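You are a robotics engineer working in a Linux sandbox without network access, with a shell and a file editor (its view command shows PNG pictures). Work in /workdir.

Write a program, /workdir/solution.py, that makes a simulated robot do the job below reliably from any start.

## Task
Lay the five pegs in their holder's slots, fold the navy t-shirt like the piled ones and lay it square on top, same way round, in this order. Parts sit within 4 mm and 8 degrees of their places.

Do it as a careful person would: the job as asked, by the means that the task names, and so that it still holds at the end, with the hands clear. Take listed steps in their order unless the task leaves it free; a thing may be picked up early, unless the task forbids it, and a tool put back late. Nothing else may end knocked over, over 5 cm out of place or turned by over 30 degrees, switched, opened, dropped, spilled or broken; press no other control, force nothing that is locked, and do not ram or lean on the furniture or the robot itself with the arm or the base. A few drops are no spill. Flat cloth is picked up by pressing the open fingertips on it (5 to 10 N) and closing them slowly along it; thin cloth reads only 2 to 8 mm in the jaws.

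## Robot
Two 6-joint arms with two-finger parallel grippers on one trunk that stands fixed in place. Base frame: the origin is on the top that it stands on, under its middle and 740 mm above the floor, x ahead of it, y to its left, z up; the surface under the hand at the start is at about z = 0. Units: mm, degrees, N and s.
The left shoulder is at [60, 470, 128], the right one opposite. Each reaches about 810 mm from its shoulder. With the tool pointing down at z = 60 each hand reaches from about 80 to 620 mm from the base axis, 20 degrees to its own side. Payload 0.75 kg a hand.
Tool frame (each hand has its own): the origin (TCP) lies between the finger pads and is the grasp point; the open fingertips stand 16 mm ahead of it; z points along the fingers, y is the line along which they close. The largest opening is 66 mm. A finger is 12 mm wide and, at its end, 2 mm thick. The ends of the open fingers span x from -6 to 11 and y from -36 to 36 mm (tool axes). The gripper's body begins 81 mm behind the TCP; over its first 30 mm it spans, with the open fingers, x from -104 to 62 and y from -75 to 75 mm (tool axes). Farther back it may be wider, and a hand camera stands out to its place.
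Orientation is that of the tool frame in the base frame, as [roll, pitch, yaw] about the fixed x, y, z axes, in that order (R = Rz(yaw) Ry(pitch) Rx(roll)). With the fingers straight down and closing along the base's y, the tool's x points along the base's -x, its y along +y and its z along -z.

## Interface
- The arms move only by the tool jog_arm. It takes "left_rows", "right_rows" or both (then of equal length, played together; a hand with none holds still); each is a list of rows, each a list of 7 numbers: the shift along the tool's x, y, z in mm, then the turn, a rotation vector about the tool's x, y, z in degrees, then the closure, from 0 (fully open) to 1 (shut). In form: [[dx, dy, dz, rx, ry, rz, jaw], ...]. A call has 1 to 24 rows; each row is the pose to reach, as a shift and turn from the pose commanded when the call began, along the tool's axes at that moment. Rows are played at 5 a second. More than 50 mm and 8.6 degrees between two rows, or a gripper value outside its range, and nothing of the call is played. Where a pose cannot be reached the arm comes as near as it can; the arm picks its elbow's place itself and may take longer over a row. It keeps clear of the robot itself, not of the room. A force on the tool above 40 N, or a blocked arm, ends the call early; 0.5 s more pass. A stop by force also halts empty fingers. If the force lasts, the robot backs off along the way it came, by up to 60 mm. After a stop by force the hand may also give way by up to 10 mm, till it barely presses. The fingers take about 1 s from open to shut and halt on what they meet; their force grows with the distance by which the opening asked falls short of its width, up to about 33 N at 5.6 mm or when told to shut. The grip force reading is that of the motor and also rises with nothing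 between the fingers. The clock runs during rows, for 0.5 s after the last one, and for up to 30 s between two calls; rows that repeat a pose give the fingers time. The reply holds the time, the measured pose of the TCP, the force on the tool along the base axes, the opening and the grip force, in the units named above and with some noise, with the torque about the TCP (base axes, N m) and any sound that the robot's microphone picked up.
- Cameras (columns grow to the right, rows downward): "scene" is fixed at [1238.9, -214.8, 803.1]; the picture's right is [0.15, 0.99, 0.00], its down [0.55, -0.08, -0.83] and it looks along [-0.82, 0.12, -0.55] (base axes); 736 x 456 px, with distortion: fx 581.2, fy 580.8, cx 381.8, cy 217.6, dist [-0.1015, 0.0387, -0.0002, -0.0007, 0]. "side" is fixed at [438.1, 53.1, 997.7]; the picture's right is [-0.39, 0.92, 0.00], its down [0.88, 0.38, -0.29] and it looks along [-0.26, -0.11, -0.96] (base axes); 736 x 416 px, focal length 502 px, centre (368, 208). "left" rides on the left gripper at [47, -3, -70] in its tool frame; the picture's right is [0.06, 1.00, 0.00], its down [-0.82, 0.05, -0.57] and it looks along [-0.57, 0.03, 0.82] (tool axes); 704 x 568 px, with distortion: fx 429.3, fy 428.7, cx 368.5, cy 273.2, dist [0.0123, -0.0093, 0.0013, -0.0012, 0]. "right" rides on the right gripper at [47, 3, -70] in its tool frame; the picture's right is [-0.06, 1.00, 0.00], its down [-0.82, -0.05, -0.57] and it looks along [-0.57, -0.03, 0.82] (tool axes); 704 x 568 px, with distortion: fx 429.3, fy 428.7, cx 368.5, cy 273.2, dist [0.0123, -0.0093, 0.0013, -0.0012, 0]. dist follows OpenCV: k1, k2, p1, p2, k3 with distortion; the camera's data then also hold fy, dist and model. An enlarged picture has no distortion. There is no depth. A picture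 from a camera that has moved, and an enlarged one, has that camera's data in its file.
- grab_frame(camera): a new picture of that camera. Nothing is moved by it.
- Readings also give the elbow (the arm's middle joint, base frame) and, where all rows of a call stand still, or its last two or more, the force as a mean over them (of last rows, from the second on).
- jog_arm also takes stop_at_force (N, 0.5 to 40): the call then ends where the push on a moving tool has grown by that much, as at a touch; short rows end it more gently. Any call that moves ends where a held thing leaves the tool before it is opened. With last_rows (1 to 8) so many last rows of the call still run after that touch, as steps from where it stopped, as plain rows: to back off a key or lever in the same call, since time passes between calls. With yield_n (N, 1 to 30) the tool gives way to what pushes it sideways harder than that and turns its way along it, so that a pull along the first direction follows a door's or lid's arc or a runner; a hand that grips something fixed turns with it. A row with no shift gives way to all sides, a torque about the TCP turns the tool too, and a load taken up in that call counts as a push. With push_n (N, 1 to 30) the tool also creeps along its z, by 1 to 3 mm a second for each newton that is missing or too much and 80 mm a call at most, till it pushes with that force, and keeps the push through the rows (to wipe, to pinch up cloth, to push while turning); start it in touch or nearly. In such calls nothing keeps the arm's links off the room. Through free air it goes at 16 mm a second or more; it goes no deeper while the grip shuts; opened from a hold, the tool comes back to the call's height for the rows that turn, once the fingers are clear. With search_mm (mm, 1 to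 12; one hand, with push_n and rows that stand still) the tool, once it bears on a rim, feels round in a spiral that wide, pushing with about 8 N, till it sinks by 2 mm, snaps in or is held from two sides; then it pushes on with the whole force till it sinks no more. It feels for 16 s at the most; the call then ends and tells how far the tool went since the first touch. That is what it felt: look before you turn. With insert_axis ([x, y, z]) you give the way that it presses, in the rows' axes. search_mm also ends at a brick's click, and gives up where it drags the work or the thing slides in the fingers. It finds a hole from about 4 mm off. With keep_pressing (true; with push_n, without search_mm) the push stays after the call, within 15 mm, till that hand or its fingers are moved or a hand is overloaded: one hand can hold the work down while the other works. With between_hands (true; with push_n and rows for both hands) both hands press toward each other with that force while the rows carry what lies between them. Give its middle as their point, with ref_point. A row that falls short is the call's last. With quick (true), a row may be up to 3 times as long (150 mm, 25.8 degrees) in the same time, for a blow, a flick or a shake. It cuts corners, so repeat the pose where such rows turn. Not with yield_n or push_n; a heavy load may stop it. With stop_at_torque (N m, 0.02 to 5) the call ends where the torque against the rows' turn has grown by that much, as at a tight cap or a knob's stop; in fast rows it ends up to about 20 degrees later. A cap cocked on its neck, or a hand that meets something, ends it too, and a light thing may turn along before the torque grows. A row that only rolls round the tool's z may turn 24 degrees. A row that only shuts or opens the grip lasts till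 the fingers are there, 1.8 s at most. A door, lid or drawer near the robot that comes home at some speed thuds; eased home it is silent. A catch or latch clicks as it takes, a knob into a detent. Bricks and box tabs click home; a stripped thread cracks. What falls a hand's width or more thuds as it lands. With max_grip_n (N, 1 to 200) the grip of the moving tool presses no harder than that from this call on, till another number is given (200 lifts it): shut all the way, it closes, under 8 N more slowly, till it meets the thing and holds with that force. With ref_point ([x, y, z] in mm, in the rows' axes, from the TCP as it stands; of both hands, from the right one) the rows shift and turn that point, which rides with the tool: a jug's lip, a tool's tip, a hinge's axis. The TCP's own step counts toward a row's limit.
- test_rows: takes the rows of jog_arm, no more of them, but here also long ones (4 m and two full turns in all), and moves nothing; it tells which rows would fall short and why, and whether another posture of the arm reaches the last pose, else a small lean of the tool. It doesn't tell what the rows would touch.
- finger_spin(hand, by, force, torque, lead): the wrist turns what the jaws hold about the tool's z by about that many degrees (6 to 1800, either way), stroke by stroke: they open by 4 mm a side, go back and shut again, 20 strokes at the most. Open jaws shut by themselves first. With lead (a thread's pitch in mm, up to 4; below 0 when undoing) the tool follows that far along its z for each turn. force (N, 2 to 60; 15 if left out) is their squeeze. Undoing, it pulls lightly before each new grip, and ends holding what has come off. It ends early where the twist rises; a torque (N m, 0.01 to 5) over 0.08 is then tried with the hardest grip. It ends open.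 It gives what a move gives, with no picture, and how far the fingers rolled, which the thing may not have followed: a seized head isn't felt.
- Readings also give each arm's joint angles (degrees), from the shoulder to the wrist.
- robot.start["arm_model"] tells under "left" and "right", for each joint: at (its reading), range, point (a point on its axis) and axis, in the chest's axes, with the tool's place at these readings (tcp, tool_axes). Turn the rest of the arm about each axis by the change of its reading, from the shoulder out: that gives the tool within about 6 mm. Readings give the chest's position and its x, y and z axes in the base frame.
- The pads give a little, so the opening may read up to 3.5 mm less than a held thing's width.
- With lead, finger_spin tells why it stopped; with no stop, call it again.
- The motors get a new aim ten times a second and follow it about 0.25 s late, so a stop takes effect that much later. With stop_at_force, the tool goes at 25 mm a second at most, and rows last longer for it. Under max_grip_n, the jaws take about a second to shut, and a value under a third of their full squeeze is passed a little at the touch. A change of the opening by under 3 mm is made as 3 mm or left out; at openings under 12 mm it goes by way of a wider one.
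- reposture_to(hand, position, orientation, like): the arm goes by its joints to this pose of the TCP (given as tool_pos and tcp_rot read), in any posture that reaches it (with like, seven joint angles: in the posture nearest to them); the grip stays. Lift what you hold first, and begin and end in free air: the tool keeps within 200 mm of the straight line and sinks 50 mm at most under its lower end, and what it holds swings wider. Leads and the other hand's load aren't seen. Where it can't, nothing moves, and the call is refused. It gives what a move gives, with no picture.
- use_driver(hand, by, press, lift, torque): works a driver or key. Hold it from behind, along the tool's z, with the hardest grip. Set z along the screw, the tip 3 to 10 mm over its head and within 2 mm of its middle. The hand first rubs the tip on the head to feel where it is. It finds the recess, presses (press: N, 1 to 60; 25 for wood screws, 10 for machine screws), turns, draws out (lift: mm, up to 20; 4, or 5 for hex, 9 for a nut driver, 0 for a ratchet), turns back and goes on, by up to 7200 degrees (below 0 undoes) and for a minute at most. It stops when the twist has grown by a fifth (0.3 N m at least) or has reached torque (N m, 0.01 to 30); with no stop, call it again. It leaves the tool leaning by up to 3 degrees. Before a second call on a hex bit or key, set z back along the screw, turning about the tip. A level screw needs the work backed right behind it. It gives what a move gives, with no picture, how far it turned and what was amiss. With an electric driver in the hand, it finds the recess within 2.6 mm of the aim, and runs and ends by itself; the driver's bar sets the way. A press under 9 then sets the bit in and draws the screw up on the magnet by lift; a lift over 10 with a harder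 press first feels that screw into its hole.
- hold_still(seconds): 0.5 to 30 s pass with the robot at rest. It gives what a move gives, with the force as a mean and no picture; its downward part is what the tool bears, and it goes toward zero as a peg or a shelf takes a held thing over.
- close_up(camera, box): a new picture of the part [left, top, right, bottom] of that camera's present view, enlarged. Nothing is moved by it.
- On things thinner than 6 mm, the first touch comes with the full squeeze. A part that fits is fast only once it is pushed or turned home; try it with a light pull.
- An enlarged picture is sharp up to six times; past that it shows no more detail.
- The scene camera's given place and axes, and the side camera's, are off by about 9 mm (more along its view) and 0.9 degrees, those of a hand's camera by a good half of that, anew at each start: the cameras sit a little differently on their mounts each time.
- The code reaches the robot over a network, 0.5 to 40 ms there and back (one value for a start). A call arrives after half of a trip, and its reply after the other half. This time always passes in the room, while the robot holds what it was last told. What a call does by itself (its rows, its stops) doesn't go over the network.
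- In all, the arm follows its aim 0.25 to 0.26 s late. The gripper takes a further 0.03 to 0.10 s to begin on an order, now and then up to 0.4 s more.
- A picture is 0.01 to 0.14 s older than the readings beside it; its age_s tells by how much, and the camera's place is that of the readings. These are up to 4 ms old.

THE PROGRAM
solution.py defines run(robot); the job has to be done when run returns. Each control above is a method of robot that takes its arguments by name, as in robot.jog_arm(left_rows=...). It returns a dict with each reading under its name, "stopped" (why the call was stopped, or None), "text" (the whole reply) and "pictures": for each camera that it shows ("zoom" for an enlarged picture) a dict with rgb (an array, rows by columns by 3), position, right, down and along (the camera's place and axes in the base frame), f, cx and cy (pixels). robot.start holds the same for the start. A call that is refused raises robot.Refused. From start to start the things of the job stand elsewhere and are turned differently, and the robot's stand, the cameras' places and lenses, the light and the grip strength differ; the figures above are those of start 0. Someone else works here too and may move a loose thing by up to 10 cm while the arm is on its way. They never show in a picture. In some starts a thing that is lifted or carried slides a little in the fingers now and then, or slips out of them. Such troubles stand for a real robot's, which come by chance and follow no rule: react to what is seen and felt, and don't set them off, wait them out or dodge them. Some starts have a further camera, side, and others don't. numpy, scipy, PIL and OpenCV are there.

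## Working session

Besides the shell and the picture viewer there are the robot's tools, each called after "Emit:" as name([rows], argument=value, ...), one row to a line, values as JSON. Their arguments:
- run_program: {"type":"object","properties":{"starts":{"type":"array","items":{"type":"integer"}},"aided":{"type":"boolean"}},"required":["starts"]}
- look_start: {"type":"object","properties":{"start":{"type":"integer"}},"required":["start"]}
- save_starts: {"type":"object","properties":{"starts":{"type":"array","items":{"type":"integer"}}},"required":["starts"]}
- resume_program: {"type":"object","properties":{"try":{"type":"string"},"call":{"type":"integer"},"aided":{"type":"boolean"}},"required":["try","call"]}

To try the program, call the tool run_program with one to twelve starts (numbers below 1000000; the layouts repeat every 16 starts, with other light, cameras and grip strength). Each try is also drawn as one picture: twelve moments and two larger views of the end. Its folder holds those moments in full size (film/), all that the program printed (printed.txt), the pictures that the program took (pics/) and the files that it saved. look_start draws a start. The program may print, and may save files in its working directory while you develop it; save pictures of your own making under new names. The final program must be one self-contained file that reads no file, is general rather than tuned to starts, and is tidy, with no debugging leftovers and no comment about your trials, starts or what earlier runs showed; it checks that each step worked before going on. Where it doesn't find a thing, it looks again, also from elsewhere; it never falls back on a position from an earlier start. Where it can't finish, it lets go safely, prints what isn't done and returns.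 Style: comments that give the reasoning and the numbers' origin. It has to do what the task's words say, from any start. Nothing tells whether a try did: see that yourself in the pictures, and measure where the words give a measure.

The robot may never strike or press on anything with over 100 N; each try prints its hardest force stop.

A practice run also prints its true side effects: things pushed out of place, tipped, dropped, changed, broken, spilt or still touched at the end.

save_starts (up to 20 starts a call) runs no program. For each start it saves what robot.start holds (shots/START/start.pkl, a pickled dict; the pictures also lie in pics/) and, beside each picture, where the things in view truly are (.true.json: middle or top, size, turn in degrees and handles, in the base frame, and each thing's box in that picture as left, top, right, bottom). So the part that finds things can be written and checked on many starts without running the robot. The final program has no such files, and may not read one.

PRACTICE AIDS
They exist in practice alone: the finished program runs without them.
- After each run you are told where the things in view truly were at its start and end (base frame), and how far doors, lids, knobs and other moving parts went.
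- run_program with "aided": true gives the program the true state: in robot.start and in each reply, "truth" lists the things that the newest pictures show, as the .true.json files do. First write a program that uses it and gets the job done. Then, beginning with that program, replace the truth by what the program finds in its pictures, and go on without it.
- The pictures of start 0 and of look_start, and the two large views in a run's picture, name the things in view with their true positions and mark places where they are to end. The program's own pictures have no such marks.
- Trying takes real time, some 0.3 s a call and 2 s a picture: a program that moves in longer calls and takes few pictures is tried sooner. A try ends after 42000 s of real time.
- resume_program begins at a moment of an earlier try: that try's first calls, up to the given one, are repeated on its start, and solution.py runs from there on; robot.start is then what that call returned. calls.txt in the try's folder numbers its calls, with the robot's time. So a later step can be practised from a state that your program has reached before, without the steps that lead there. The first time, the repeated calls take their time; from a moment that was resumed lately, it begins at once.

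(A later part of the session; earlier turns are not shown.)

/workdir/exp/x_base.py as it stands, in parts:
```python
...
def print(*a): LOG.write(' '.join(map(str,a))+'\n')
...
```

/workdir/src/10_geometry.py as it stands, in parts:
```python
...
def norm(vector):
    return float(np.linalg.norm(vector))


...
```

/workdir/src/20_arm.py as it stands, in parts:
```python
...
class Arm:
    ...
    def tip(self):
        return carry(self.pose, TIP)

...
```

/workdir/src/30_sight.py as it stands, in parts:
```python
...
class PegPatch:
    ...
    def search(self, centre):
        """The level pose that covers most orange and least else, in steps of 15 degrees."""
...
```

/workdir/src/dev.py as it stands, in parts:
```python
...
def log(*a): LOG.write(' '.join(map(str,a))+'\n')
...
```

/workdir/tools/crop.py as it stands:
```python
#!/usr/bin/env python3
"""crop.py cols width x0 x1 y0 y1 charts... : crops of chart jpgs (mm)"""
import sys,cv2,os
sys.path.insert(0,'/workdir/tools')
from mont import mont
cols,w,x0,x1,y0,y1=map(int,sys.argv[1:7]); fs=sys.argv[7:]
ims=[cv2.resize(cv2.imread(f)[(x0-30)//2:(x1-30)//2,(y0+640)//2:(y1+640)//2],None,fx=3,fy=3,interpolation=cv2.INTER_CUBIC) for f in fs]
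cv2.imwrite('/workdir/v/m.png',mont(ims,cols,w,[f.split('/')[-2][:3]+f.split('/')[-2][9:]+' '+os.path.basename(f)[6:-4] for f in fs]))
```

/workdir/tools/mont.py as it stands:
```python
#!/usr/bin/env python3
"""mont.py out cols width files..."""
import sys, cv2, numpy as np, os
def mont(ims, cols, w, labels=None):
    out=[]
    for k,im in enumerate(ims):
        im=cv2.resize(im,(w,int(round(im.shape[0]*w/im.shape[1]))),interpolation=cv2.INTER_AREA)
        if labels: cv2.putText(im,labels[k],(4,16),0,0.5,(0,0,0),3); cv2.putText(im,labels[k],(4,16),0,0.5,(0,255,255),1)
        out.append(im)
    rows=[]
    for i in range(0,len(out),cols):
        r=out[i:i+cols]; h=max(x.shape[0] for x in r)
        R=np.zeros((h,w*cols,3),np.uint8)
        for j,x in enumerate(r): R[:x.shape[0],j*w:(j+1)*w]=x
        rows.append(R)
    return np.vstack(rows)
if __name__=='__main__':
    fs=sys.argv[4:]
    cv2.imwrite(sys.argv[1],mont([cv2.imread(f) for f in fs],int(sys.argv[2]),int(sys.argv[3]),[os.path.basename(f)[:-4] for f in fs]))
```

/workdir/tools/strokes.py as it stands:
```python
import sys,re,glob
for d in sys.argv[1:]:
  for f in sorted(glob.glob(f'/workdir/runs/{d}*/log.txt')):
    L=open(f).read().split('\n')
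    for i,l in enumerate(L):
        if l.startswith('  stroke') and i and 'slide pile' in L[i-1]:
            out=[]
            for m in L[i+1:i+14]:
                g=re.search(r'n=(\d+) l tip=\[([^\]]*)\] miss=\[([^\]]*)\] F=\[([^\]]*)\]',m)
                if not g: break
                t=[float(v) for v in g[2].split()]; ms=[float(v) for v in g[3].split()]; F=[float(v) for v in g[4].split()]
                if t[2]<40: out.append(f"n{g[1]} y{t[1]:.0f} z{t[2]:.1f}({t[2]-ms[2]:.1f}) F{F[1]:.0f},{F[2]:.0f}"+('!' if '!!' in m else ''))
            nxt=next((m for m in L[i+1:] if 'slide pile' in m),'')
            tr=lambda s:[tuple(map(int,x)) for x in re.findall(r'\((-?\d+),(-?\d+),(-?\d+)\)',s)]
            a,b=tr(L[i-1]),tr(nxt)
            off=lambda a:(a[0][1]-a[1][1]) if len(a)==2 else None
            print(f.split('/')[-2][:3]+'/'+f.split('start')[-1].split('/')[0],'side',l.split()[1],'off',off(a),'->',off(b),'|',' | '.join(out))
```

View /workdir/v/m.png

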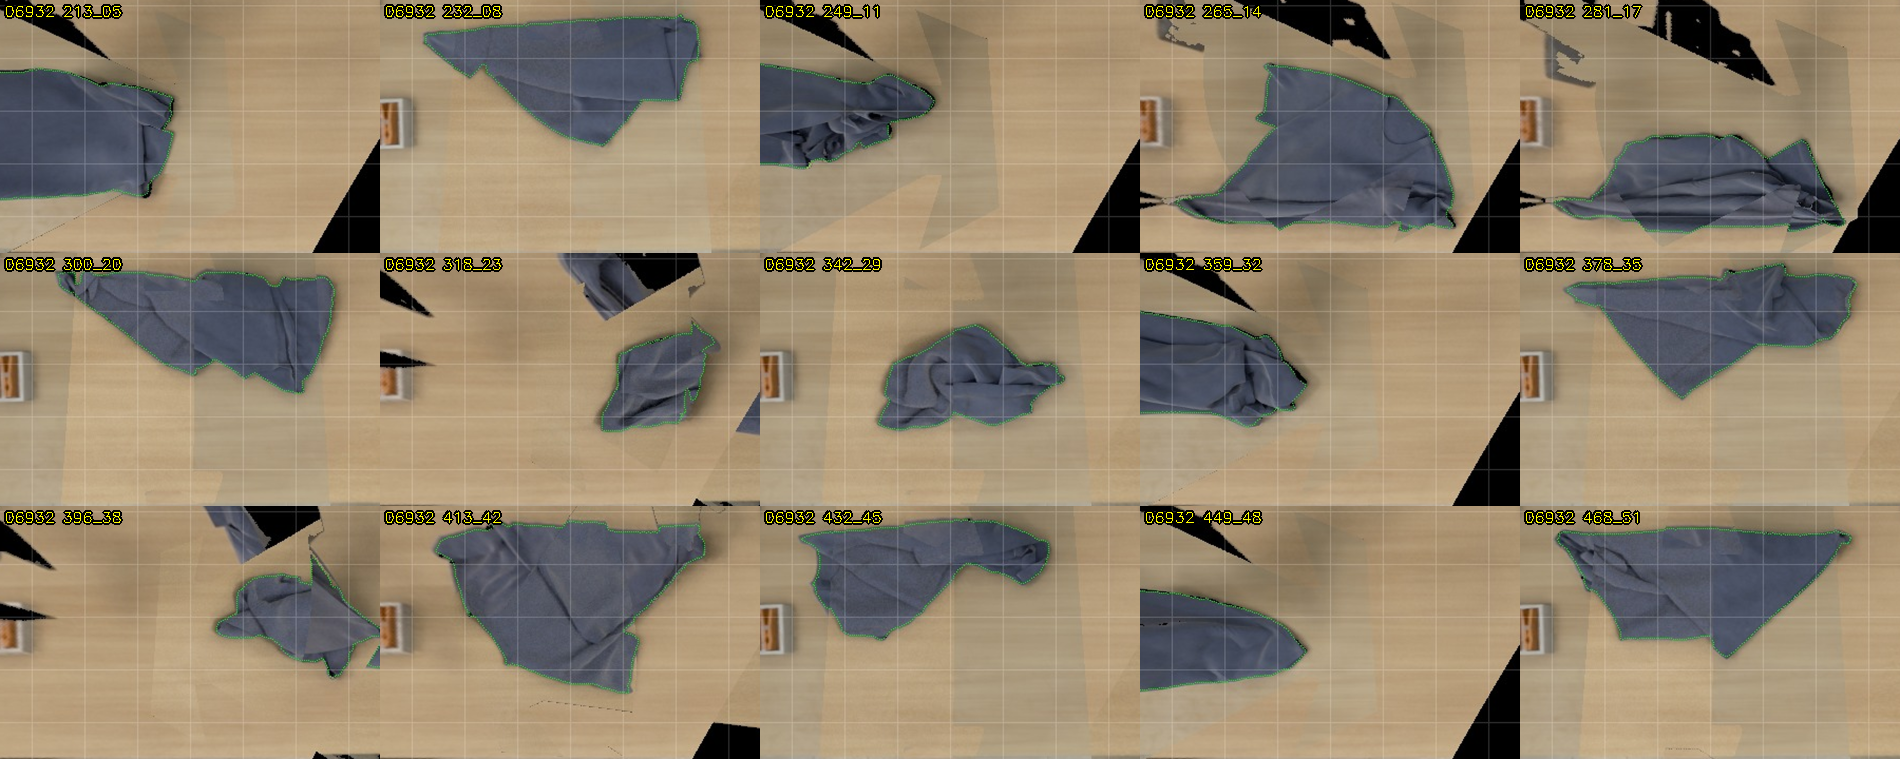

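```bash
cd /workdir && cat > tools/attempts.py <<'EOF'
import re,glob,sys,ast,numpy as np
for d in sys.argv[1:]:
  for f in sorted(glob.glob(f'/workdir/runs/{d}*/log.txt')):
    tips={}; row=[]; print('##',f.split('/')[-2])
    for l in open(f):
        m=re.search(r' (\w) tip=\[([^\]]*)\]',l)
        if m: tips[m[1]]=np.array(m[2].split(),float); continue
        T=re.search(r'TRUE (\[\[.*?\]\])',l); C=np.array(ast.literal_eval(T[1])) if T else None
        def near(h):
            if C is None: return ''
            d=np.linalg.norm(C-tips[h],axis=1); return '%s%d'%(['H1','H2','S2','S1'][d.argmin()]+':',d.min())
        if 'DONE room' in l: row=[]
        elif l.startswith('  pinch') and l.count("('")==1:
            m=re.search(r"\('(\w)\w+', ([\d.]+)",l); last=m[1]; row.append(f'{m[1]}{m[2]}')
        elif l.startswith('  length'): row.append('len%d'%float(l.split()[1])+(f'({near(last)} true {600-C[:,2].min()})' if C is not None else ''))
        elif l.startswith('  chord'): row.append('c%d'%float(l.split()[1]))
        elif l.startswith('HANG'):
            m=re.match(r'HANG (\d+) \[\s*([-\d.]+)',l); row.append(f"| w{m[1]} z{float(m[2]):.0f}"+(f"({near('l')} {near('r')})" if C is not None else ''))
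        elif l.startswith('  loose end'): row.append('x%d'%float(l.split()[2]))
        elif l.startswith('PRINT Shirt') or 'DONE spread' in l:
            if row: print('  ',' '.join(row),'=>',l.strip()[13:50] if 'PRINT' in l else 'OK')
            row=[]
EOF
python3 tools/attempts.py 057 062 064 065 066 068 069 | cut -c1-330
```

```text
## 057_start14
   r1.0 r4.6 l4.3 c466 | w71 z112(H2:15 S1:6) x448 l4.3 | w305 z66(S2:16 S1:5) r5.3 | w145 z96(S2:16 H1:10) x464 r4.3 | w333 z68(S2:16 S1:16) => the shirt does not lie flat
   r2.9 l3.1 c451 | w157 z95(H2:24 S1:19) x464 l3.4 | w336 z64(S2:13 S1:19) r5.3 | w155 z96(S2:13 H1:12) x462 r4.1 | w337 z60(S2:13 S1:17) => OK
## 057_start15
   r1.8 l5.4 c451 | w324 z34(S2:5 S1:23) l3.2 | w247 z68(H2:22 S1:23) | w255 z58(H2:22 S1:22) | w261 z53(H2:22 S1:23) x480 l4.0 | w308 z31(S2:17 S1:22) r5.4 | w207 z64(S2:17 H1:17) | w235 z60(S2:17 H1:17) | w241 z51(S2:17 H1:17) x480 r3.6 | w324 z70(S2:17 S1:16) => the shirt does not lie flat
   r4.0 l5.0 c413 | w77 z128(S2:13 S1:22) x424 r5.0 | w0 z178(S2:13 H1:29) x414 => the shirt hangs rolled up
   l4.3 r3.6 c448 | w76 z121(S1:10 H2:24) x456 r3.2 | w303 z70(S1:8 S2:16) l4.7 | w171 z94(H1:21 S2:16) | w218 z70(H1:21 S2:16) | w229 z64(H1:21 S2:16) x476 l4.7 | w329 z59(S1:16 S2:16) => the shirt does not lie flat
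   r4.0 l4.0 c443 | w203 z65(H1:24 S2:15) | w221 z45(H1:24 S2:16) | w221 z36(H1:24 S2:15) x478 l4.3 | w329 z84(S1:23 S2:15) r4.0 | w197 z85(S1:23 H2:24) | w214 z74(S1:23 H2:24) | w219 z68(S1:23 H2:24) x474 r5.4 | w334 z64(S1:22 S2:12) l4.3 => the shirt lies face up
## 062_start12
   r2.5 l5.0 c437 | w124 z164(H2:21 S1:25) x346 => the shirt hangs rolled up
   r4.0 l4.3 c422 | w139 z86(S2:27 H1:9) x462 r4.3 | w327 z50(S2:26 S1:20) l3.2 | w190 z72(H2:21 S1:20) x476 l4.0 | w343 z56(S2:15 S1:21) => OK
## 062_start13
   r4.0 l4.3 c415 | w103 z138(H2:76 S1:23) x372 => the shirt hangs rolled up
   r4.0 l3.2 c457 | w215 z93(S2:19 H1:18) x468 r4.7 | w336 z45(S2:19 S1:14) l5.8 | w194 z75(H2:10 S1:13) x482 l4.0 | w335 z63(S2:15 S1:13) r3.2 => OK
## 064_start16
   r3.6 l6.3 c437 | w218 z157(H2:55 S1:30) x364 => the shirt hangs rolled up
   r4.8 l6.6 c441 | w161 z103(S2:33 H1:16) x446 r3.6 | w257 z46(S2:33 S1:14) | w309 z43(S2:33 S1:13) l4.5 | w179 z70(H2:14 S1:14) x474 l5.4 | w345 z58(S2:18 S1:13) r3.0 => OK
   l2.7 r1.5 r3.3 l2.7 => the shirt is not folded square
   r5.1 l4.5 c389 => the right hand cannot reach the shirt
   r3.3 l5.1 c419 | w152 z134(S1:168 H2:17) x386 => the shirt hangs rolled up
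## 064_start17
## 064_start18
   r4.0 l5.8 c442 | w287 z175(H2:12 S1:24) l4.3 | w331 z46(S2:17 S1:23) l4.3 | w200 z82(H2:7 S1:23) x480 l4.0 | w329 z38(S2:20 S1:23) r5.4 | w251 z120(S2:20 H1:9) | w254 z111(S2:20 H1:9) x436 r4.0 | w337 z66(S2:20 S1:18) r0.0 r3.2 => OK
## 064_start19
   r2.1 l4.5 c433 | w278 z180(H2:11 S1:23) l3.8 | w329 z50(S2:5 S1:23) l5.2 | w241 z91(H2:13 S1:22) | w240 z83(H2:13 S1:22) x468 l4.5 | w331 z47(S2:16 S1:22) r6.6 | w227 z93(S2:15 H1:20) x462 r3.8 | w337 z75(S2:16 S1:19) => OK
   l2.8 r2.8 r1.8 l3.5 => the shirt does not lie square on the 
   r4.5 => the left hand cannot reach [  86. -36
   r8.0 => the left hand cannot reach [  71. -36
   r7.0 => the left hand cannot reach [  92. -37
## 065_start17
## 065_start20
## 065_start21
## 065_start22
## 066_start23
   r3.6 len570(S1:22 true 531) l5.3 c440 | w339 z38(S2:14 S1:21) l3.3 | w213 z73(H2:24 S1:23) x476 l3.3 | w317 z32(S2:15 S1:23) r6.9 | w266 z95(S2:15 H1:5) | w260 z86(S2:16 H1:5) x454 r5.3 | w340 z62(S2:15 S1:14) r0.0 r0.0 => the shirt's edge cannot be picked up
   r4.0 len550(H1:7 true 520) l3.6 c456 | w195 z124(S2:57 H1:7) x436 r3.6 | w334 z68(S2:59 S1:9) l5.6 | w233 z69(H2:10 S1:10) | w233 z61(H2:10 S1:10) x480 l3.6 | w327 z50(S2:20 S1:10) r0.0 r2.3 => OK
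   l2.3 r2.3 r2.3 l2.3 => the shirt does not lie square on the 
   l6.3 r5.0 len388(S1:88 true 378) l3.6 c262 len560(S2:24 true 477) r5.3 c428 | w209 z103(S2:24 H1:52) x440 r4.6 | w327 z57(S2:24 S1:17) l5.3 | w176 z76(H2:15 S1:18) x472 l3.6 | w335 z45(S2:17 S1:17) r0.0 r0.0 => the shirt's edge cannot be picked up
   r5.0 len440(H1:24 true 446) l3.6 c393 len570(S2:86 true 520) r4.6 c451 | w133 z82(S2:90 H1:32) x458 r4.0 | w295 z34(S2:91 S1:8) l4.0 | w253 z122(H2:37 S1:7) | w255 z113(H2:36 S1:7) x428 l3.3 | w333 z48(S2:18 S1:7) => OK
## 066_start24
   r3.4 len562(S1:30 true 512) l4.7 c422 | w153 z207(H2:8 S1:34) x356 => the shirt hangs rolled up
   r0.0 r0.0 r0.0 r0.0 r0.0 r0.0 r0.0 r0.0 r0.0 r0.0 r0.0 r0.8 r4.4 len526(H1:17 true 531) l3.1 c462 | w123 z78(S2:7 H1:23) x462 r4.9 | w285 z71(S2:8 S1:23) l3.9 | w122 z86(H2:20 S1:23) x460 l5.2 | w301 z73(S2:13 S1:23) r0.0 r0.0 => the shirt's edge cannot be picked up
   r3.6 len570(H1:24 true 479) l3.1 c403 | w206 z96(S2:40 H1:28) x450 r3.9 | w367 z106(S2:39 S1:13) l5.7 | w203 z80(H2:9 S1:12) x476 l3.6 | w321 z64(S2:11 S1:11) => OK
   l2.3 r2.9 r2.6 l2.6 => the pile is not to be seen
   r5.2 len382(H1:141 true 384) => the pile is not to be seen
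   r7.3 len356(H1:77 true 343) => the pile is not to be seen
   r9.1 len306(H1:32 true 316) => the pile is not to be seen
## 066_start25
   r0.3 r4.3 len570(S1:10 true 519) l5.0 c452 | w224 z128(H2:13 S1:11) x428 l3.7 | w341 z60(S2:17 S1:12) r5.5 | w204 z96(S2:18 H1:24) x464 r3.7 | w338 z70(S2:18 S1:19) => OK
## 066_start26
   r3.2 len330(H1:166 true 347) l6.4 c288 len536(S2:36 true 498) r5.1 c420 | w193 z107(S2:34 H1:44) x470 r4.5 | w331 z72(S2:34 S1:14) l2.9 | w210 z68(H2:14 S1:14) x478 l4.8 | w324 z44(S2:25 S1:14) => OK
## 068_start27
   r4.4 len570 l5.6 c414 | w115 z158 x350 => the shirt hangs rolled up
   r3.6 len480 l4.0 c445 | w127 z95 x432 r3.6 | w343 z63 l4.0 | w154 z73 x472 l3.2 | w347 z56 => OK
## 068_start36
   r3.7 len570 l4.7 c393 len570 r5.6 c364 len570 l3.7 c423 | w171 z118 x456 r4.7 | w325 z71 l4.0 | w165 z64 x476 l5.0 | w341 z42 => OK
## 068_start37
   r3.5 len570 l6.5 c429 | w319 z78 l4.0 | w229 z76 x484 l4.5 | w326 z54 r4.5 | w183 z88 x468 r4.5 | w340 z58 => the shirt does not lie flat
   r3.8 len514 l3.2 c435 | w172 z88 x448 l5.5 | w317 z76 r4.8 | w200 z69 x482 r3.8 | w337 z59 => OK
## 068_start40
   r4.9 len528 l4.4 c433 | w325 z52 l3.8 | w229 z79 x482 l3.2 | w328 z53 r4.6 | w240 z88 | w239 z80 x472 r4.0 | w340 z54 => OK
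## 069_start28
   r2.9 len394 l4.7 c290 len554 r4.0 c379 len570 l7.2 c405 | w113 z172 x348 => the shirt hangs rolled up
   r4.0 len512 l3.6 c468 | w208 z127 x460 r4.7 | w339 z62 l3.2 | w313 z186 l3.2 | w348 z42 l4.3 | w212 z31 x476 l4.7 | w339 z55 => the shirt does not lie flat
   r4.0 len550 l5.0 c398 | w315 z132 l5.0 | w87 z100 x402 => the shirt hangs rolled up
   l5.0 len570 r4.0 c462 | w205 z112 x462 l5.8 | w326 z64 r6.5 | w182 z84 x474 r3.6 | w336 z56 => OK
## 069_start31
   r2.7 len570 l5.1 c438 | w106 z158 x348 => the shirt hangs rolled up
   r4.1 len514 l4.3 c430 | w150 z80 x464 r4.6 | w313 z57 l3.8 | w218 z94 x476 l3.2 | w311 z51 => OK
## 069_start32
   r1.8 len570 l3.5 c436 | w91 z160 x360 => the shirt hangs rolled up
   r2.1 len570 l3.8 c423 | w276 z95 l2.1 | w314 z144 l4.5 | w180 z148 x340 => the shirt hangs rolled up
   l5.9 len570 => a corner of the shirt cannot be picke
   r3.1 len570 l7.3 c418 | w141 z155 x358 => the shirt hangs rolled up
   l3.5 len570 r6.3 c405 | w211 z148 x440 r3.1 | w219 z190 x336 => the shirt hangs rolled up
   r3.1 len570 l3.5 c418 | w163 z141 x370 => the shirt hangs rolled up
## 069_start33
   r2.1 len342 l4.4 c304 len492 r7.1 c373 len440 l4.4 c393 len548 r5.2 c416 | w316 z52 l3.1 | w221 z96 x466 l5.9 | w327 z59 r3.1 | w205 z87 x478 r4.6 | w325 z66 => OK
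## 069_start35
   r1.8 len422 l4.7 c313 len570 r4.9 c395 | w305 z182 l5.8 | w272 z188 l6.7 | w163 z162 x334 => the shirt hangs rolled up
   l3.8 len354 r5.2 c329 len570 l3.8 c401 | w173 z153 x416 => the shirt hangs rolled up
   r5.0 len570 l3.2 c437 | w193 z107 x454 r3.1 | w192 z226 x372 => the shirt hangs rolled up
   r4.0 len558 l3.4 c465 | w83 z126 x460 l3.4 | w354 z66 r4.3 | w226 z95 x470 r4.0 | w359 z64 => OK
## 069_start38
   r4.2 len548 l4.8 c408 | w241 z120 | w241 z111 x414 => the shirt hangs rolled up
   l4.2 len570 r7.0 c410 | w159 z130 x378 => the shirt hangs rolled up
   r4.2 len502 l2.2 c429 | w204 z94 x460 l3.5 | w313 z68 r4.5 | w159 z84 x478 r3.8 | w327 z70 => the shirt does not lie flat
   r7.7 len526 l3.2 c400 | w139 z77 x470 l4.2 | w339 z81 r3.8 | w217 z84 x480 r3.8 | w338 z60 => OK
```

```bash
cd /workdir && cat > tools/ends.py <<'EOF'
import re,glob,sys,cv2,numpy as np
sys.path.insert(0,'/workdir/tools')
from mont import mont
I=[]
for d in sys.argv[1:]:
  for f in sorted(glob.glob(f'/workdir/runs/{d}*/log.txt')):
    L=open(f).read().split('\n'); D=f[:-8]
    for i,l in enumerate(L):
        if l.startswith('  chord'):
            j=max(k for k in range(i) if L[k].startswith('  corner')); n=int(L[j-1].split()[1])
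            p=max(k for k in range(i) if L[k].startswith('  pinch')); m=re.search(r"\('(\w)\w+', ([\d.]+), array\(\[([^\]]*)",L[p]); tip=np.array(m[3].split(','),float)
            nxt=next((x for x in L[i:] if x.startswith(('HANG','  length'))),''); z=re.match(r'HANG (\d+) \[\s*(\d+)',nxt)
            im=cv2.imread(glob.glob(f'{D}/chart_{n:03d}_*')[0]); im=cv2.resize(im,None,fx=2,fy=2,interpolation=cv2.INTER_CUBIC)
            cv2.circle(im,(int(tip[1]+640),int(tip[0]-30)),3,(0,0,255),-1)
            im=im[160:450,640-170:640+50] if m[1]=='l' else im[160:450,640-50:640+170][:,::-1].copy()
            I.append((float(l.split()[1]),im,f"{D[-2:]}{m[1]} c{float(l.split()[1]):.0f} "+(f'w{z[1]} z{z[2]}' if z else '-')))
I=[x for x in sorted(I,key=lambda x:x[0]) if x[0]>355]
cv2.imwrite('/workdir/v/m.png',mont([x[1] for x in I],9,210,[x[2] for x in I])); print(len(I))
EOF
python3 tools/ends.py 066 068 069
```

```text
41
```

View /workdir/v/m.png

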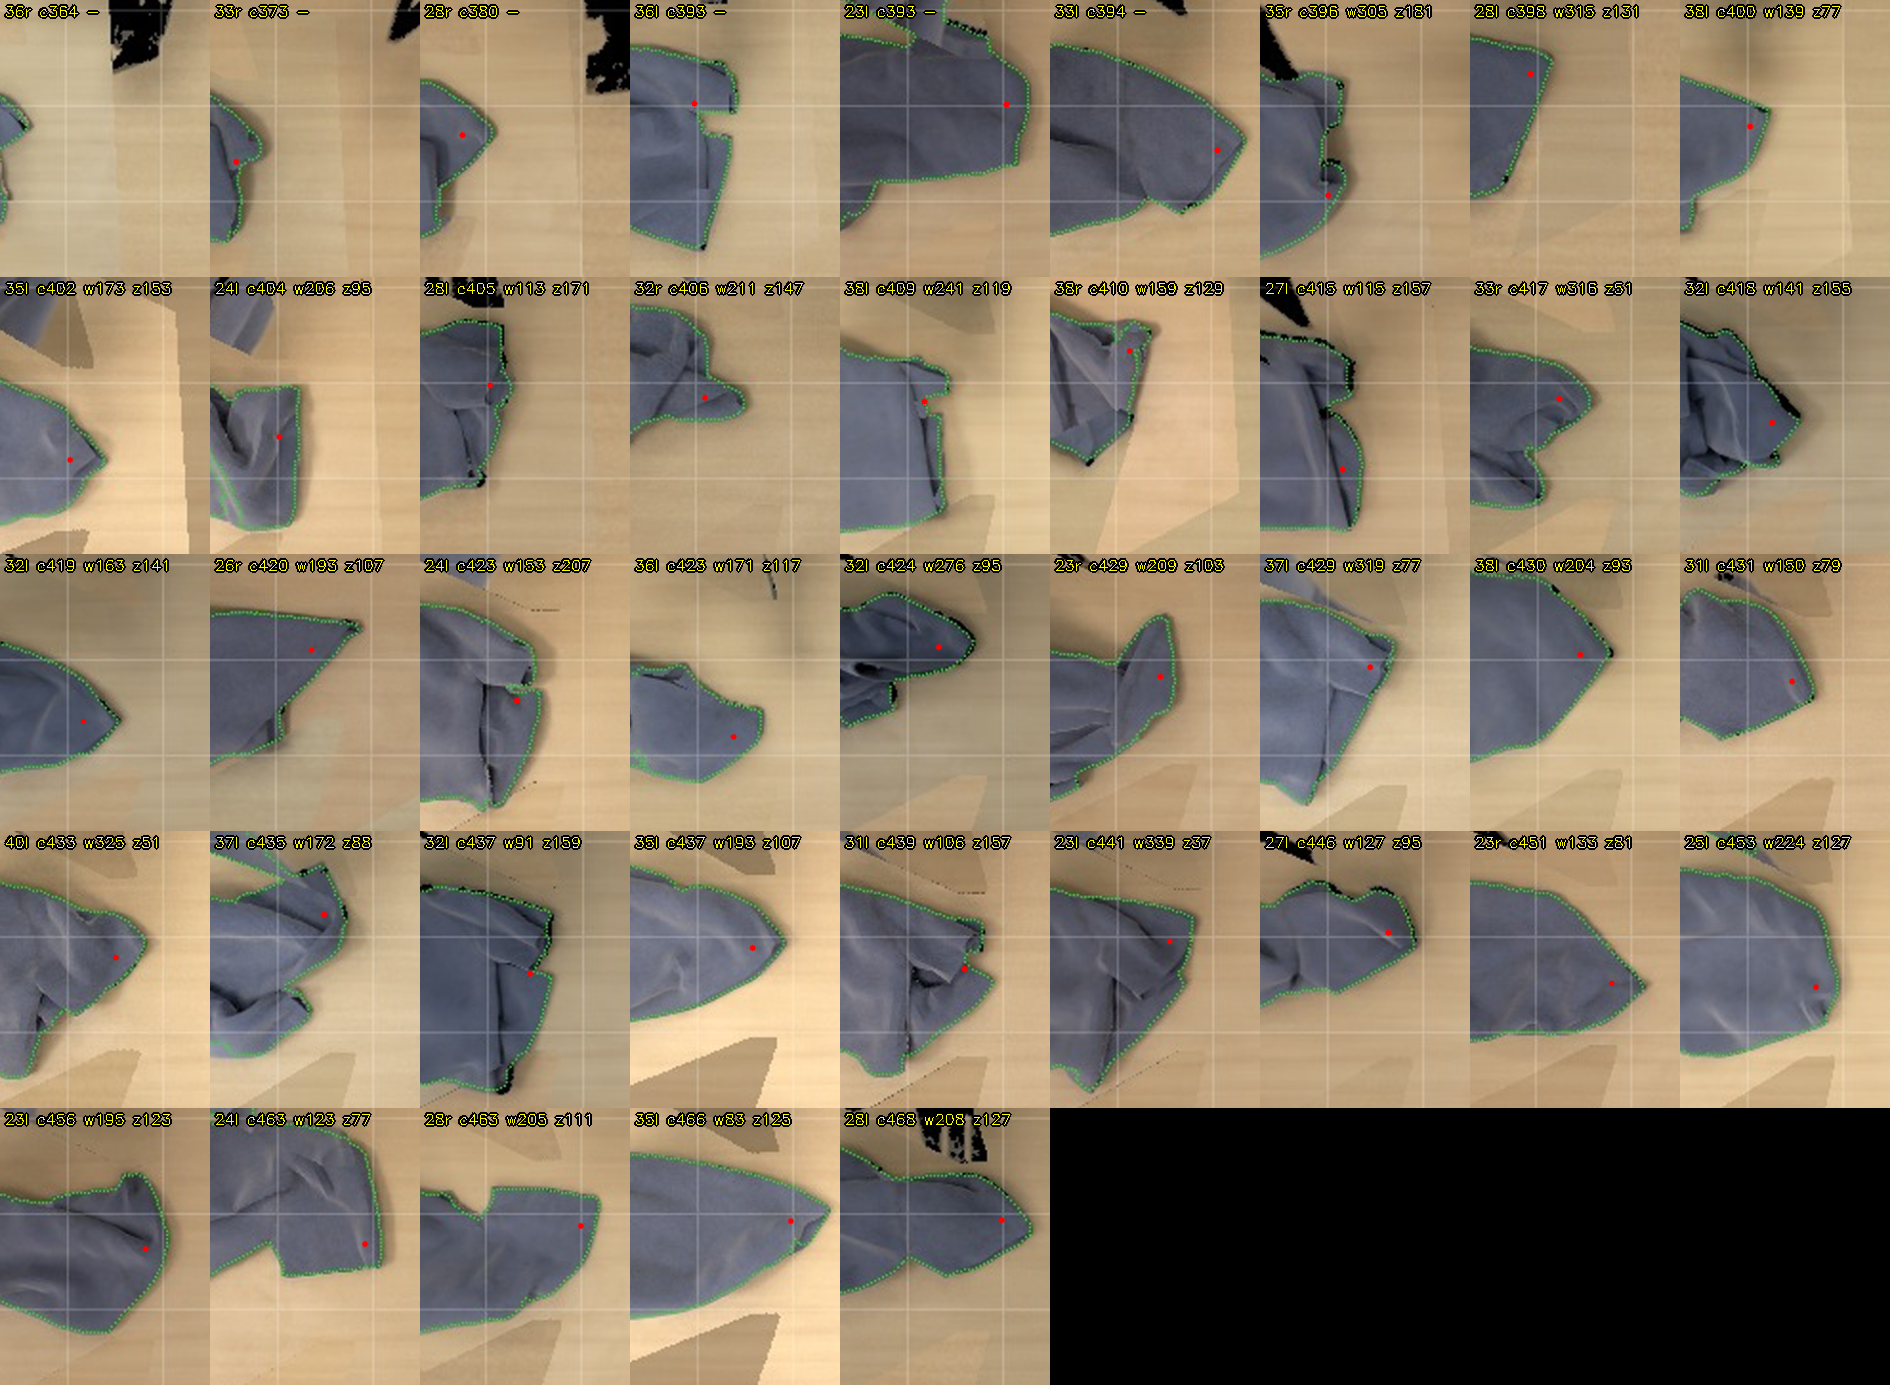

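```bash
cd /workdir && python3 - <<'EOF'
import re,glob,json
for f in sorted(glob.glob('runs/06[2-9]*/log.txt')):
    L=[l for l in open(f) if l.startswith(('HANG','  loose end','  corner','PRINT'))]; out=[]
    for i,l in enumerate(L):
        if l.startswith('  loose end'):
            x,y=map(float,l.split()[2:4]); m=re.match(r'HANG (\d+) \[\s*([-\d.]+)\s+([-\d.]+)',L[i-1])
            n=next((k for k in L[i+1:] if k.startswith(('HANG','PRINT'))),'')
            if x>=420: out.append(f"[hy{float(m[3]):.0f} x{x:.0f} y{y:.0f} {L[i+1].split()[1][0]}->{n.split()[1]}]")
    if out: print(f[5:16],' '.join(out))
EOF
python3 tools/crop.py 3 560 30 670 -300 500 runs/069_start32/chart_318_* runs/069_start32/chart_321_* runs/069_start32/chart_324_*  runs/069_start32/chart_404_* runs/069_start32/chart_406_* runs/069_start32/chart_257_*
```

```text
062_start12 [hy-104 x462 y-113 r->327] [hy117 x477 y126 l->343]
062_start13 [hy-57 x469 y-121 r->336] [hy121 x482 y133 l->335]
064_start16 [hy-100 x447 y-103 r->257] [hy117 x475 y135 l->345]
064_start18 [hy58 x480 y112 l->329] [hy-125 x436 y-151 r->337]
064_start19 [hy30 x469 y118 l->331] [hy-118 x463 y-126 r->337]
066_start23 [hy103 x477 y118 l->317] [hy-138 x455 y-143 r->340] [hy-64 x437 y-59 r->334] [hy148 x481 y88 l->327] [hy-140 x440 y-146 r->327] [hy152 x472 y126 l->335] [hy-35 x458 y-46 r->295] [hy117 x428 y166 l->333]
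066_start24 [hy-112 x462 y-114 r->285] [hy131 x461 y118 l->301] [hy-83 x451 y-91 r->367] [hy101 x476 y128 l->321]
066_start25 [hy111 x428 y121 l->341] [hy-141 x464 y-124 r->338]
066_start26 [hy-135 x471 y-113 r->331] [hy137 x479 y133 l->324]
068_start27 [hy-81 x432 y-72 r->343] [hy113 x472 y126 l->347]
068_start36 [hy-51 x456 y-85 r->325] [hy113 x477 y120 l->341]
068_start37 [hy12 x484 y112 l->326] [hy-112 x468 y-133 r->340] [hy168 x448 y139 l->317] [hy-97 x483 y-131 r->337]
068_start40 [hy69 x482 y97 l->328] [hy-131 x473 y-131 r->340]
069_start28 [hy-58 x461 y-121 r->339] [hy34 x477 y100 l->339] [hy133 x462 y131 l->326] [hy-114 x475 y-135 r->336]
069_start31 [hy-114 x464 y-113 r->313] [hy108 x477 y137 l->311]
069_start32 [hy-90 x440 y93 r->219]
069_start33 [hy68 x467 y102 l->327] [hy-100 x479 y-120 r->325]
069_start35 [hy-28 x455 y39 r->192] [hy89 x460 y122 l->354] [hy-93 x470 y-123 r->359]
069_start38 [hy97 x461 y93 l->313] [hy-130 x479 y-115 r->327] [hy71 x470 y71 l->339] [hy-99 x480 y-119 r->338]
```

View /workdir/v/m.png

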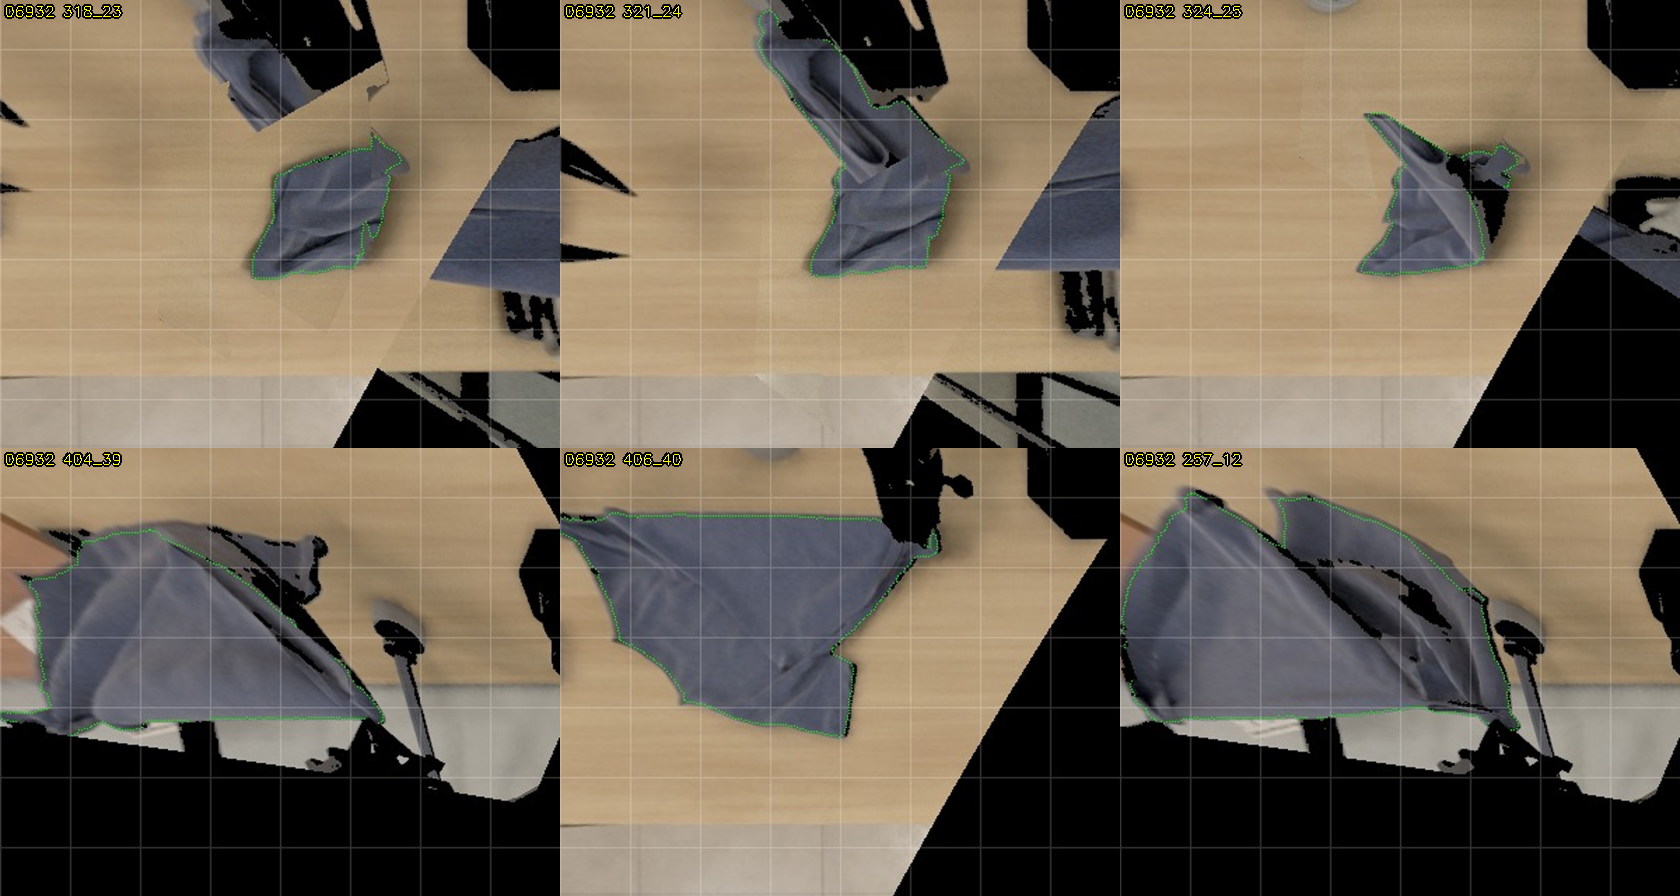

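```bash
cd /workdir && for r in 33 35 38 31 28; do grep -E "^STACK" runs/069_start$r/log.txt >&2; n=$(grep -B1 "^STACK" runs/069_start$r/log.txt | head -1 | awk '{print $2}'); ls runs/069_start$r/chart_${n}_*; ls runs/069_start$r/chart* | tail -1; done > /tmp/l.txt; python3 tools/crop.py 5 380 130 570 130 770 $(sed -n '1~2p' /tmp/l.txt) $(sed -n '2~2p' /tmp/l.txt); cp v/m.png v/m1.png; for r in 33 35 38 31 28; do echo $r; grep -E "^CHECK|FACE" runs/069_start$r/log.txt; done; grep -B14 "peg slipped" runs/069_start28/log.txt | cut -c1-200; python3 tools/strokes.py 069 | cut -c1-220 | grep -c .; python3 tools/pinches.py 069 | head -18 | cut -c1-150
```

```text
33
CHECK [565.3   8.1] 0.5 [1.2 2.5 3.4 7.4] 
FACE left [543.5 166.8 239.9] 0.015413284
FACE right [ 547.6 -160.1  243.6] 0.010253906
CHECK [552.6   7.2] 1.5 [ 1.3  3.2  5.8 10.8] 
CHECK [547.2  10.8] 1.8 [ 2.4  3.6  4.9 12.7] 
CHECK [547.3  11.9] 2.1 [ 1.9  3.5  5.4 14.4] 
35
CHECK [563.2   5.6] 0.1 [1.5 2.6 3.2 6.3] 
FACE left [553.2 164.8 248.2] 0.015704155
FACE right [ 540.4 -153.7  240.6] 0.010388374
CHECK [552.   7.] -0.4 [ 1.9  3.7  4.5 10.5] 
CHECK [550.9   7.8] -0.8 [2.9 5.5 6.8 9.4] 
CHECK [550.8   8. ] -0.6 [2.8 5.4 6.9 9.4] 
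38
CHECK [554.9  -9.7] -2.8 [  7.1  47.4  82.  103.9] 
CHECK [563.9   7. ] 0.1 [ 1.   2.9  4.4 10.1] 
FACE left [539.  172.2 244.4] 0.009643078
FACE right [ 548.6 -153.1  247.1] 0.009376526
CHECK [554.2   8.9] -0.4 [ 2.4  4.2  5.3 10.7] 
CHECK [552.5   8.7] -1.4 [ 1.8  4.6  6.3 14.4] 
CHECK [552.5   9.1] -1.4 [ 1.8  4.6  6.4 14.5] 
31
CHECK [566.7 -12.5] -1.1 [ 2.   4.4  6.9 12.2] 
FACE left [536.7 161.  239. ] 0.009788513
FACE right [ 545.  -172.9  248.7] 0.006623745
CHECK [557.6 -15.7] -1.6 [ 3.7  6.7  8.  10.3] 
CHECK [566.7 -18.1] -2.7 [ 3.7  9.1 10.6 17.9] 
CHECK [566.  -16.9] -2.4 [ 3.8  9.4 10.6 17.6] 
28
CHECK [558.  -10.4] -2.0 [ 3.7 18.6 55.4 85.4] 
CHECK [562.9  -0.7] -0.8 [ 1.5  3.5  5.9 18.1] 
FACE left [546.6 164.3 241.5] 0.013127327
FACE right [ 547.3 -170.5  258. ] 0.0111141205
CHECK [554.5   3.5] -0.3 [2.3 4.  4.8 6.4] 
CHECK [558.9   4. ] -0.1 [ 3.6  8.7 10.3 22. ] 
CHECK [558.6   3.9] -0.3 [ 3.7  8.6 11.  20.7] 
    t=236.2 w=255 #142 n=24 r tip=[ 280.3 -466.9  284.2] miss=[-0.8  0.2  1.3] F=[-0.7 -0.2 -2.4] w=65.9
    t=237.3 w=256 #143 n=3 r tip=[ 269.4 -500.4  299.9] miss=[-0.6 -0.4 -0.1] F=[-0.7 -1.1 -1.6] w=65.9
    t=238.1 w=256 #144 n=1 l tip=[270.2 497.5 299.7] miss=[ 0.2 -2.5 -0.3] F=[ 2.4 -1.1  2.6] w=65.9
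    t=242.2 w=259 #145 n=18 l tip=[522.   97.3  49. ] miss=[ 0.  -3.2  1.3] F=[ 3.4 -1.8  0.8] w=65.9
    pic 146 left
  sighted [520.1  49.8   0. ] 87.7 None
    t=243.7 w=260 #147 n=3 l tip=[520.4  55.2  26.3] miss=[ 0.1 -0.6  0.8] F=[-6.7  5.4 -0.7] w=32.0
    t=244.6 w=261 #148 n=2 l tip=[519.3  54.7   7.3] miss=[-1.1 -1.1 -0.2] F=[ 1.7 -0.5  1.7] w=32.0
    t=245.8 w=262 #149 n=1 l tip=[519.1  55.1   7.1] miss=[-1.3 -0.6 -0.4] F=[-2.7  2.9  0.2] w=17.6
    t=246.9 w=263 #150 n=2 l tip=[519.1  56.2  43.2] miss=[-1.2  0.4 -4.3] F=[-0.8  0.  -3.2] w=17.6
    pic 151 left
  in hand 0.91 0.98 [-0.1 -0.   1.4] [0.  1.2 0.7]
  aside [410. -40.]
    t=249.9 w=267 #152 n=9 l tip=[407.8 -35.3  28.5] miss=[-2.4 -0.6  2.7] F=[-2.   0.8 -0.4] w=0.0 !! stopped in row 9 (left hand): the held thing left the tool; the commanded pose is now the measure
PRINT Pegs: a peg slipped out of the fingers
30
('corner', 'left', 'first') 41 empty 0 thin 0 4.7 7.2 3.6 3.2 3.2 4.3 4.7 5.0 5.0 5.0 5.8 5.1 4.3 3.8 3.2 3.5 3.8 2.1 4.5 5.9 7.3 3.5 3.5 4.4 4.4 3.1 
('corner', 'right', 'first') 38 empty 0 thin 0 2.9 4.0 4.0 4.7 4.0 4.0 6.5 3.6 2.7 4.1 4.6 1.8 2.1 3.1 6.3 3.1 3.1 2.1 7.1 5.2 3.1 4.6 1.8 4.9 5.2 5.0
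('cuff', 'left', 'first') 5 empty 0 thin 0 3.2 4.1 2.3 2.3 3.5
('cuff', 'right', 'first') 5 empty 0 thin 0 2.5 3.0 2.5 3.6 3.2
('half', 'left', 'first') 5 empty 0 thin 0 2.9 4.9 2.9 5.4 3.5
('half', 'right', 'first') 5 empty 0 thin 0 4.7 4.6 3.8 2.2 3.5
('hem', 'left', 'first') 5 empty 0 thin 0 2.9 2.4 2.9 2.7 2.6
('hem', 'right', 'first') 5 empty 0 thin 0 2.5 2.4 2.1 2.2 1.9
('shoulder', 'left', 'first') 7 empty 0 thin 0 2.2 6.5 4.9 2.7 5.2 2.2 3.8
('shoulder', 'right', 'first') 7 empty 0 thin 0 3.2 4.0 3.5 3.4 4.1 7.4 2.9
('stack', 'left', 'first') 5 empty 0 thin 0 6.5 6.8 6.5 6.5 6.4
('stack', 'right', 'first') 5 empty 0 thin 0 6.8 7.0 7.8 6.8 6.1
('shoulder', 'left', 'first') 2.2 [9.0, 9.1, 10.0] 8.9 2.9
('shoulder', 'left', 'first') 6.5 [9.2, 8.9, 10.7] 7.9 3.0
('shoulder', 'left', 'first') 4.9 [8.7, 5.4, 5.8] 8.4 2.7
('shoulder', 'left', 'first') 2.7 [8.1, 6.0, 6.4] 7.2 3.3
('shoulder', 'left', 'first') 5.2 [5.6, 5.4, 5.7] 8.7 3.2
('shoulder', 'left', 'first') 2.2 [9.5, 9.2, 12.2] 9.6 7.8STACK [ 2.4 -1.3 17.1  2.1] [14.8  3.4] 6.9448274883609855   
STACK [ 1.8 -6.3  3.3  0.2] [1.4 6.5] 4.263120228381851   
STACK [-3.8 -2.1  7.7  4.3] [11.5  6.4] 6.356819243455135   
STACK [  3.9 -10.8  11.8  -4. ] [8.  6.8] 11.073052862811423   
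STACK [ 8.7 -7.2 13.7  3.5] [ 4.9 10.6] 9.593254110172225   
```

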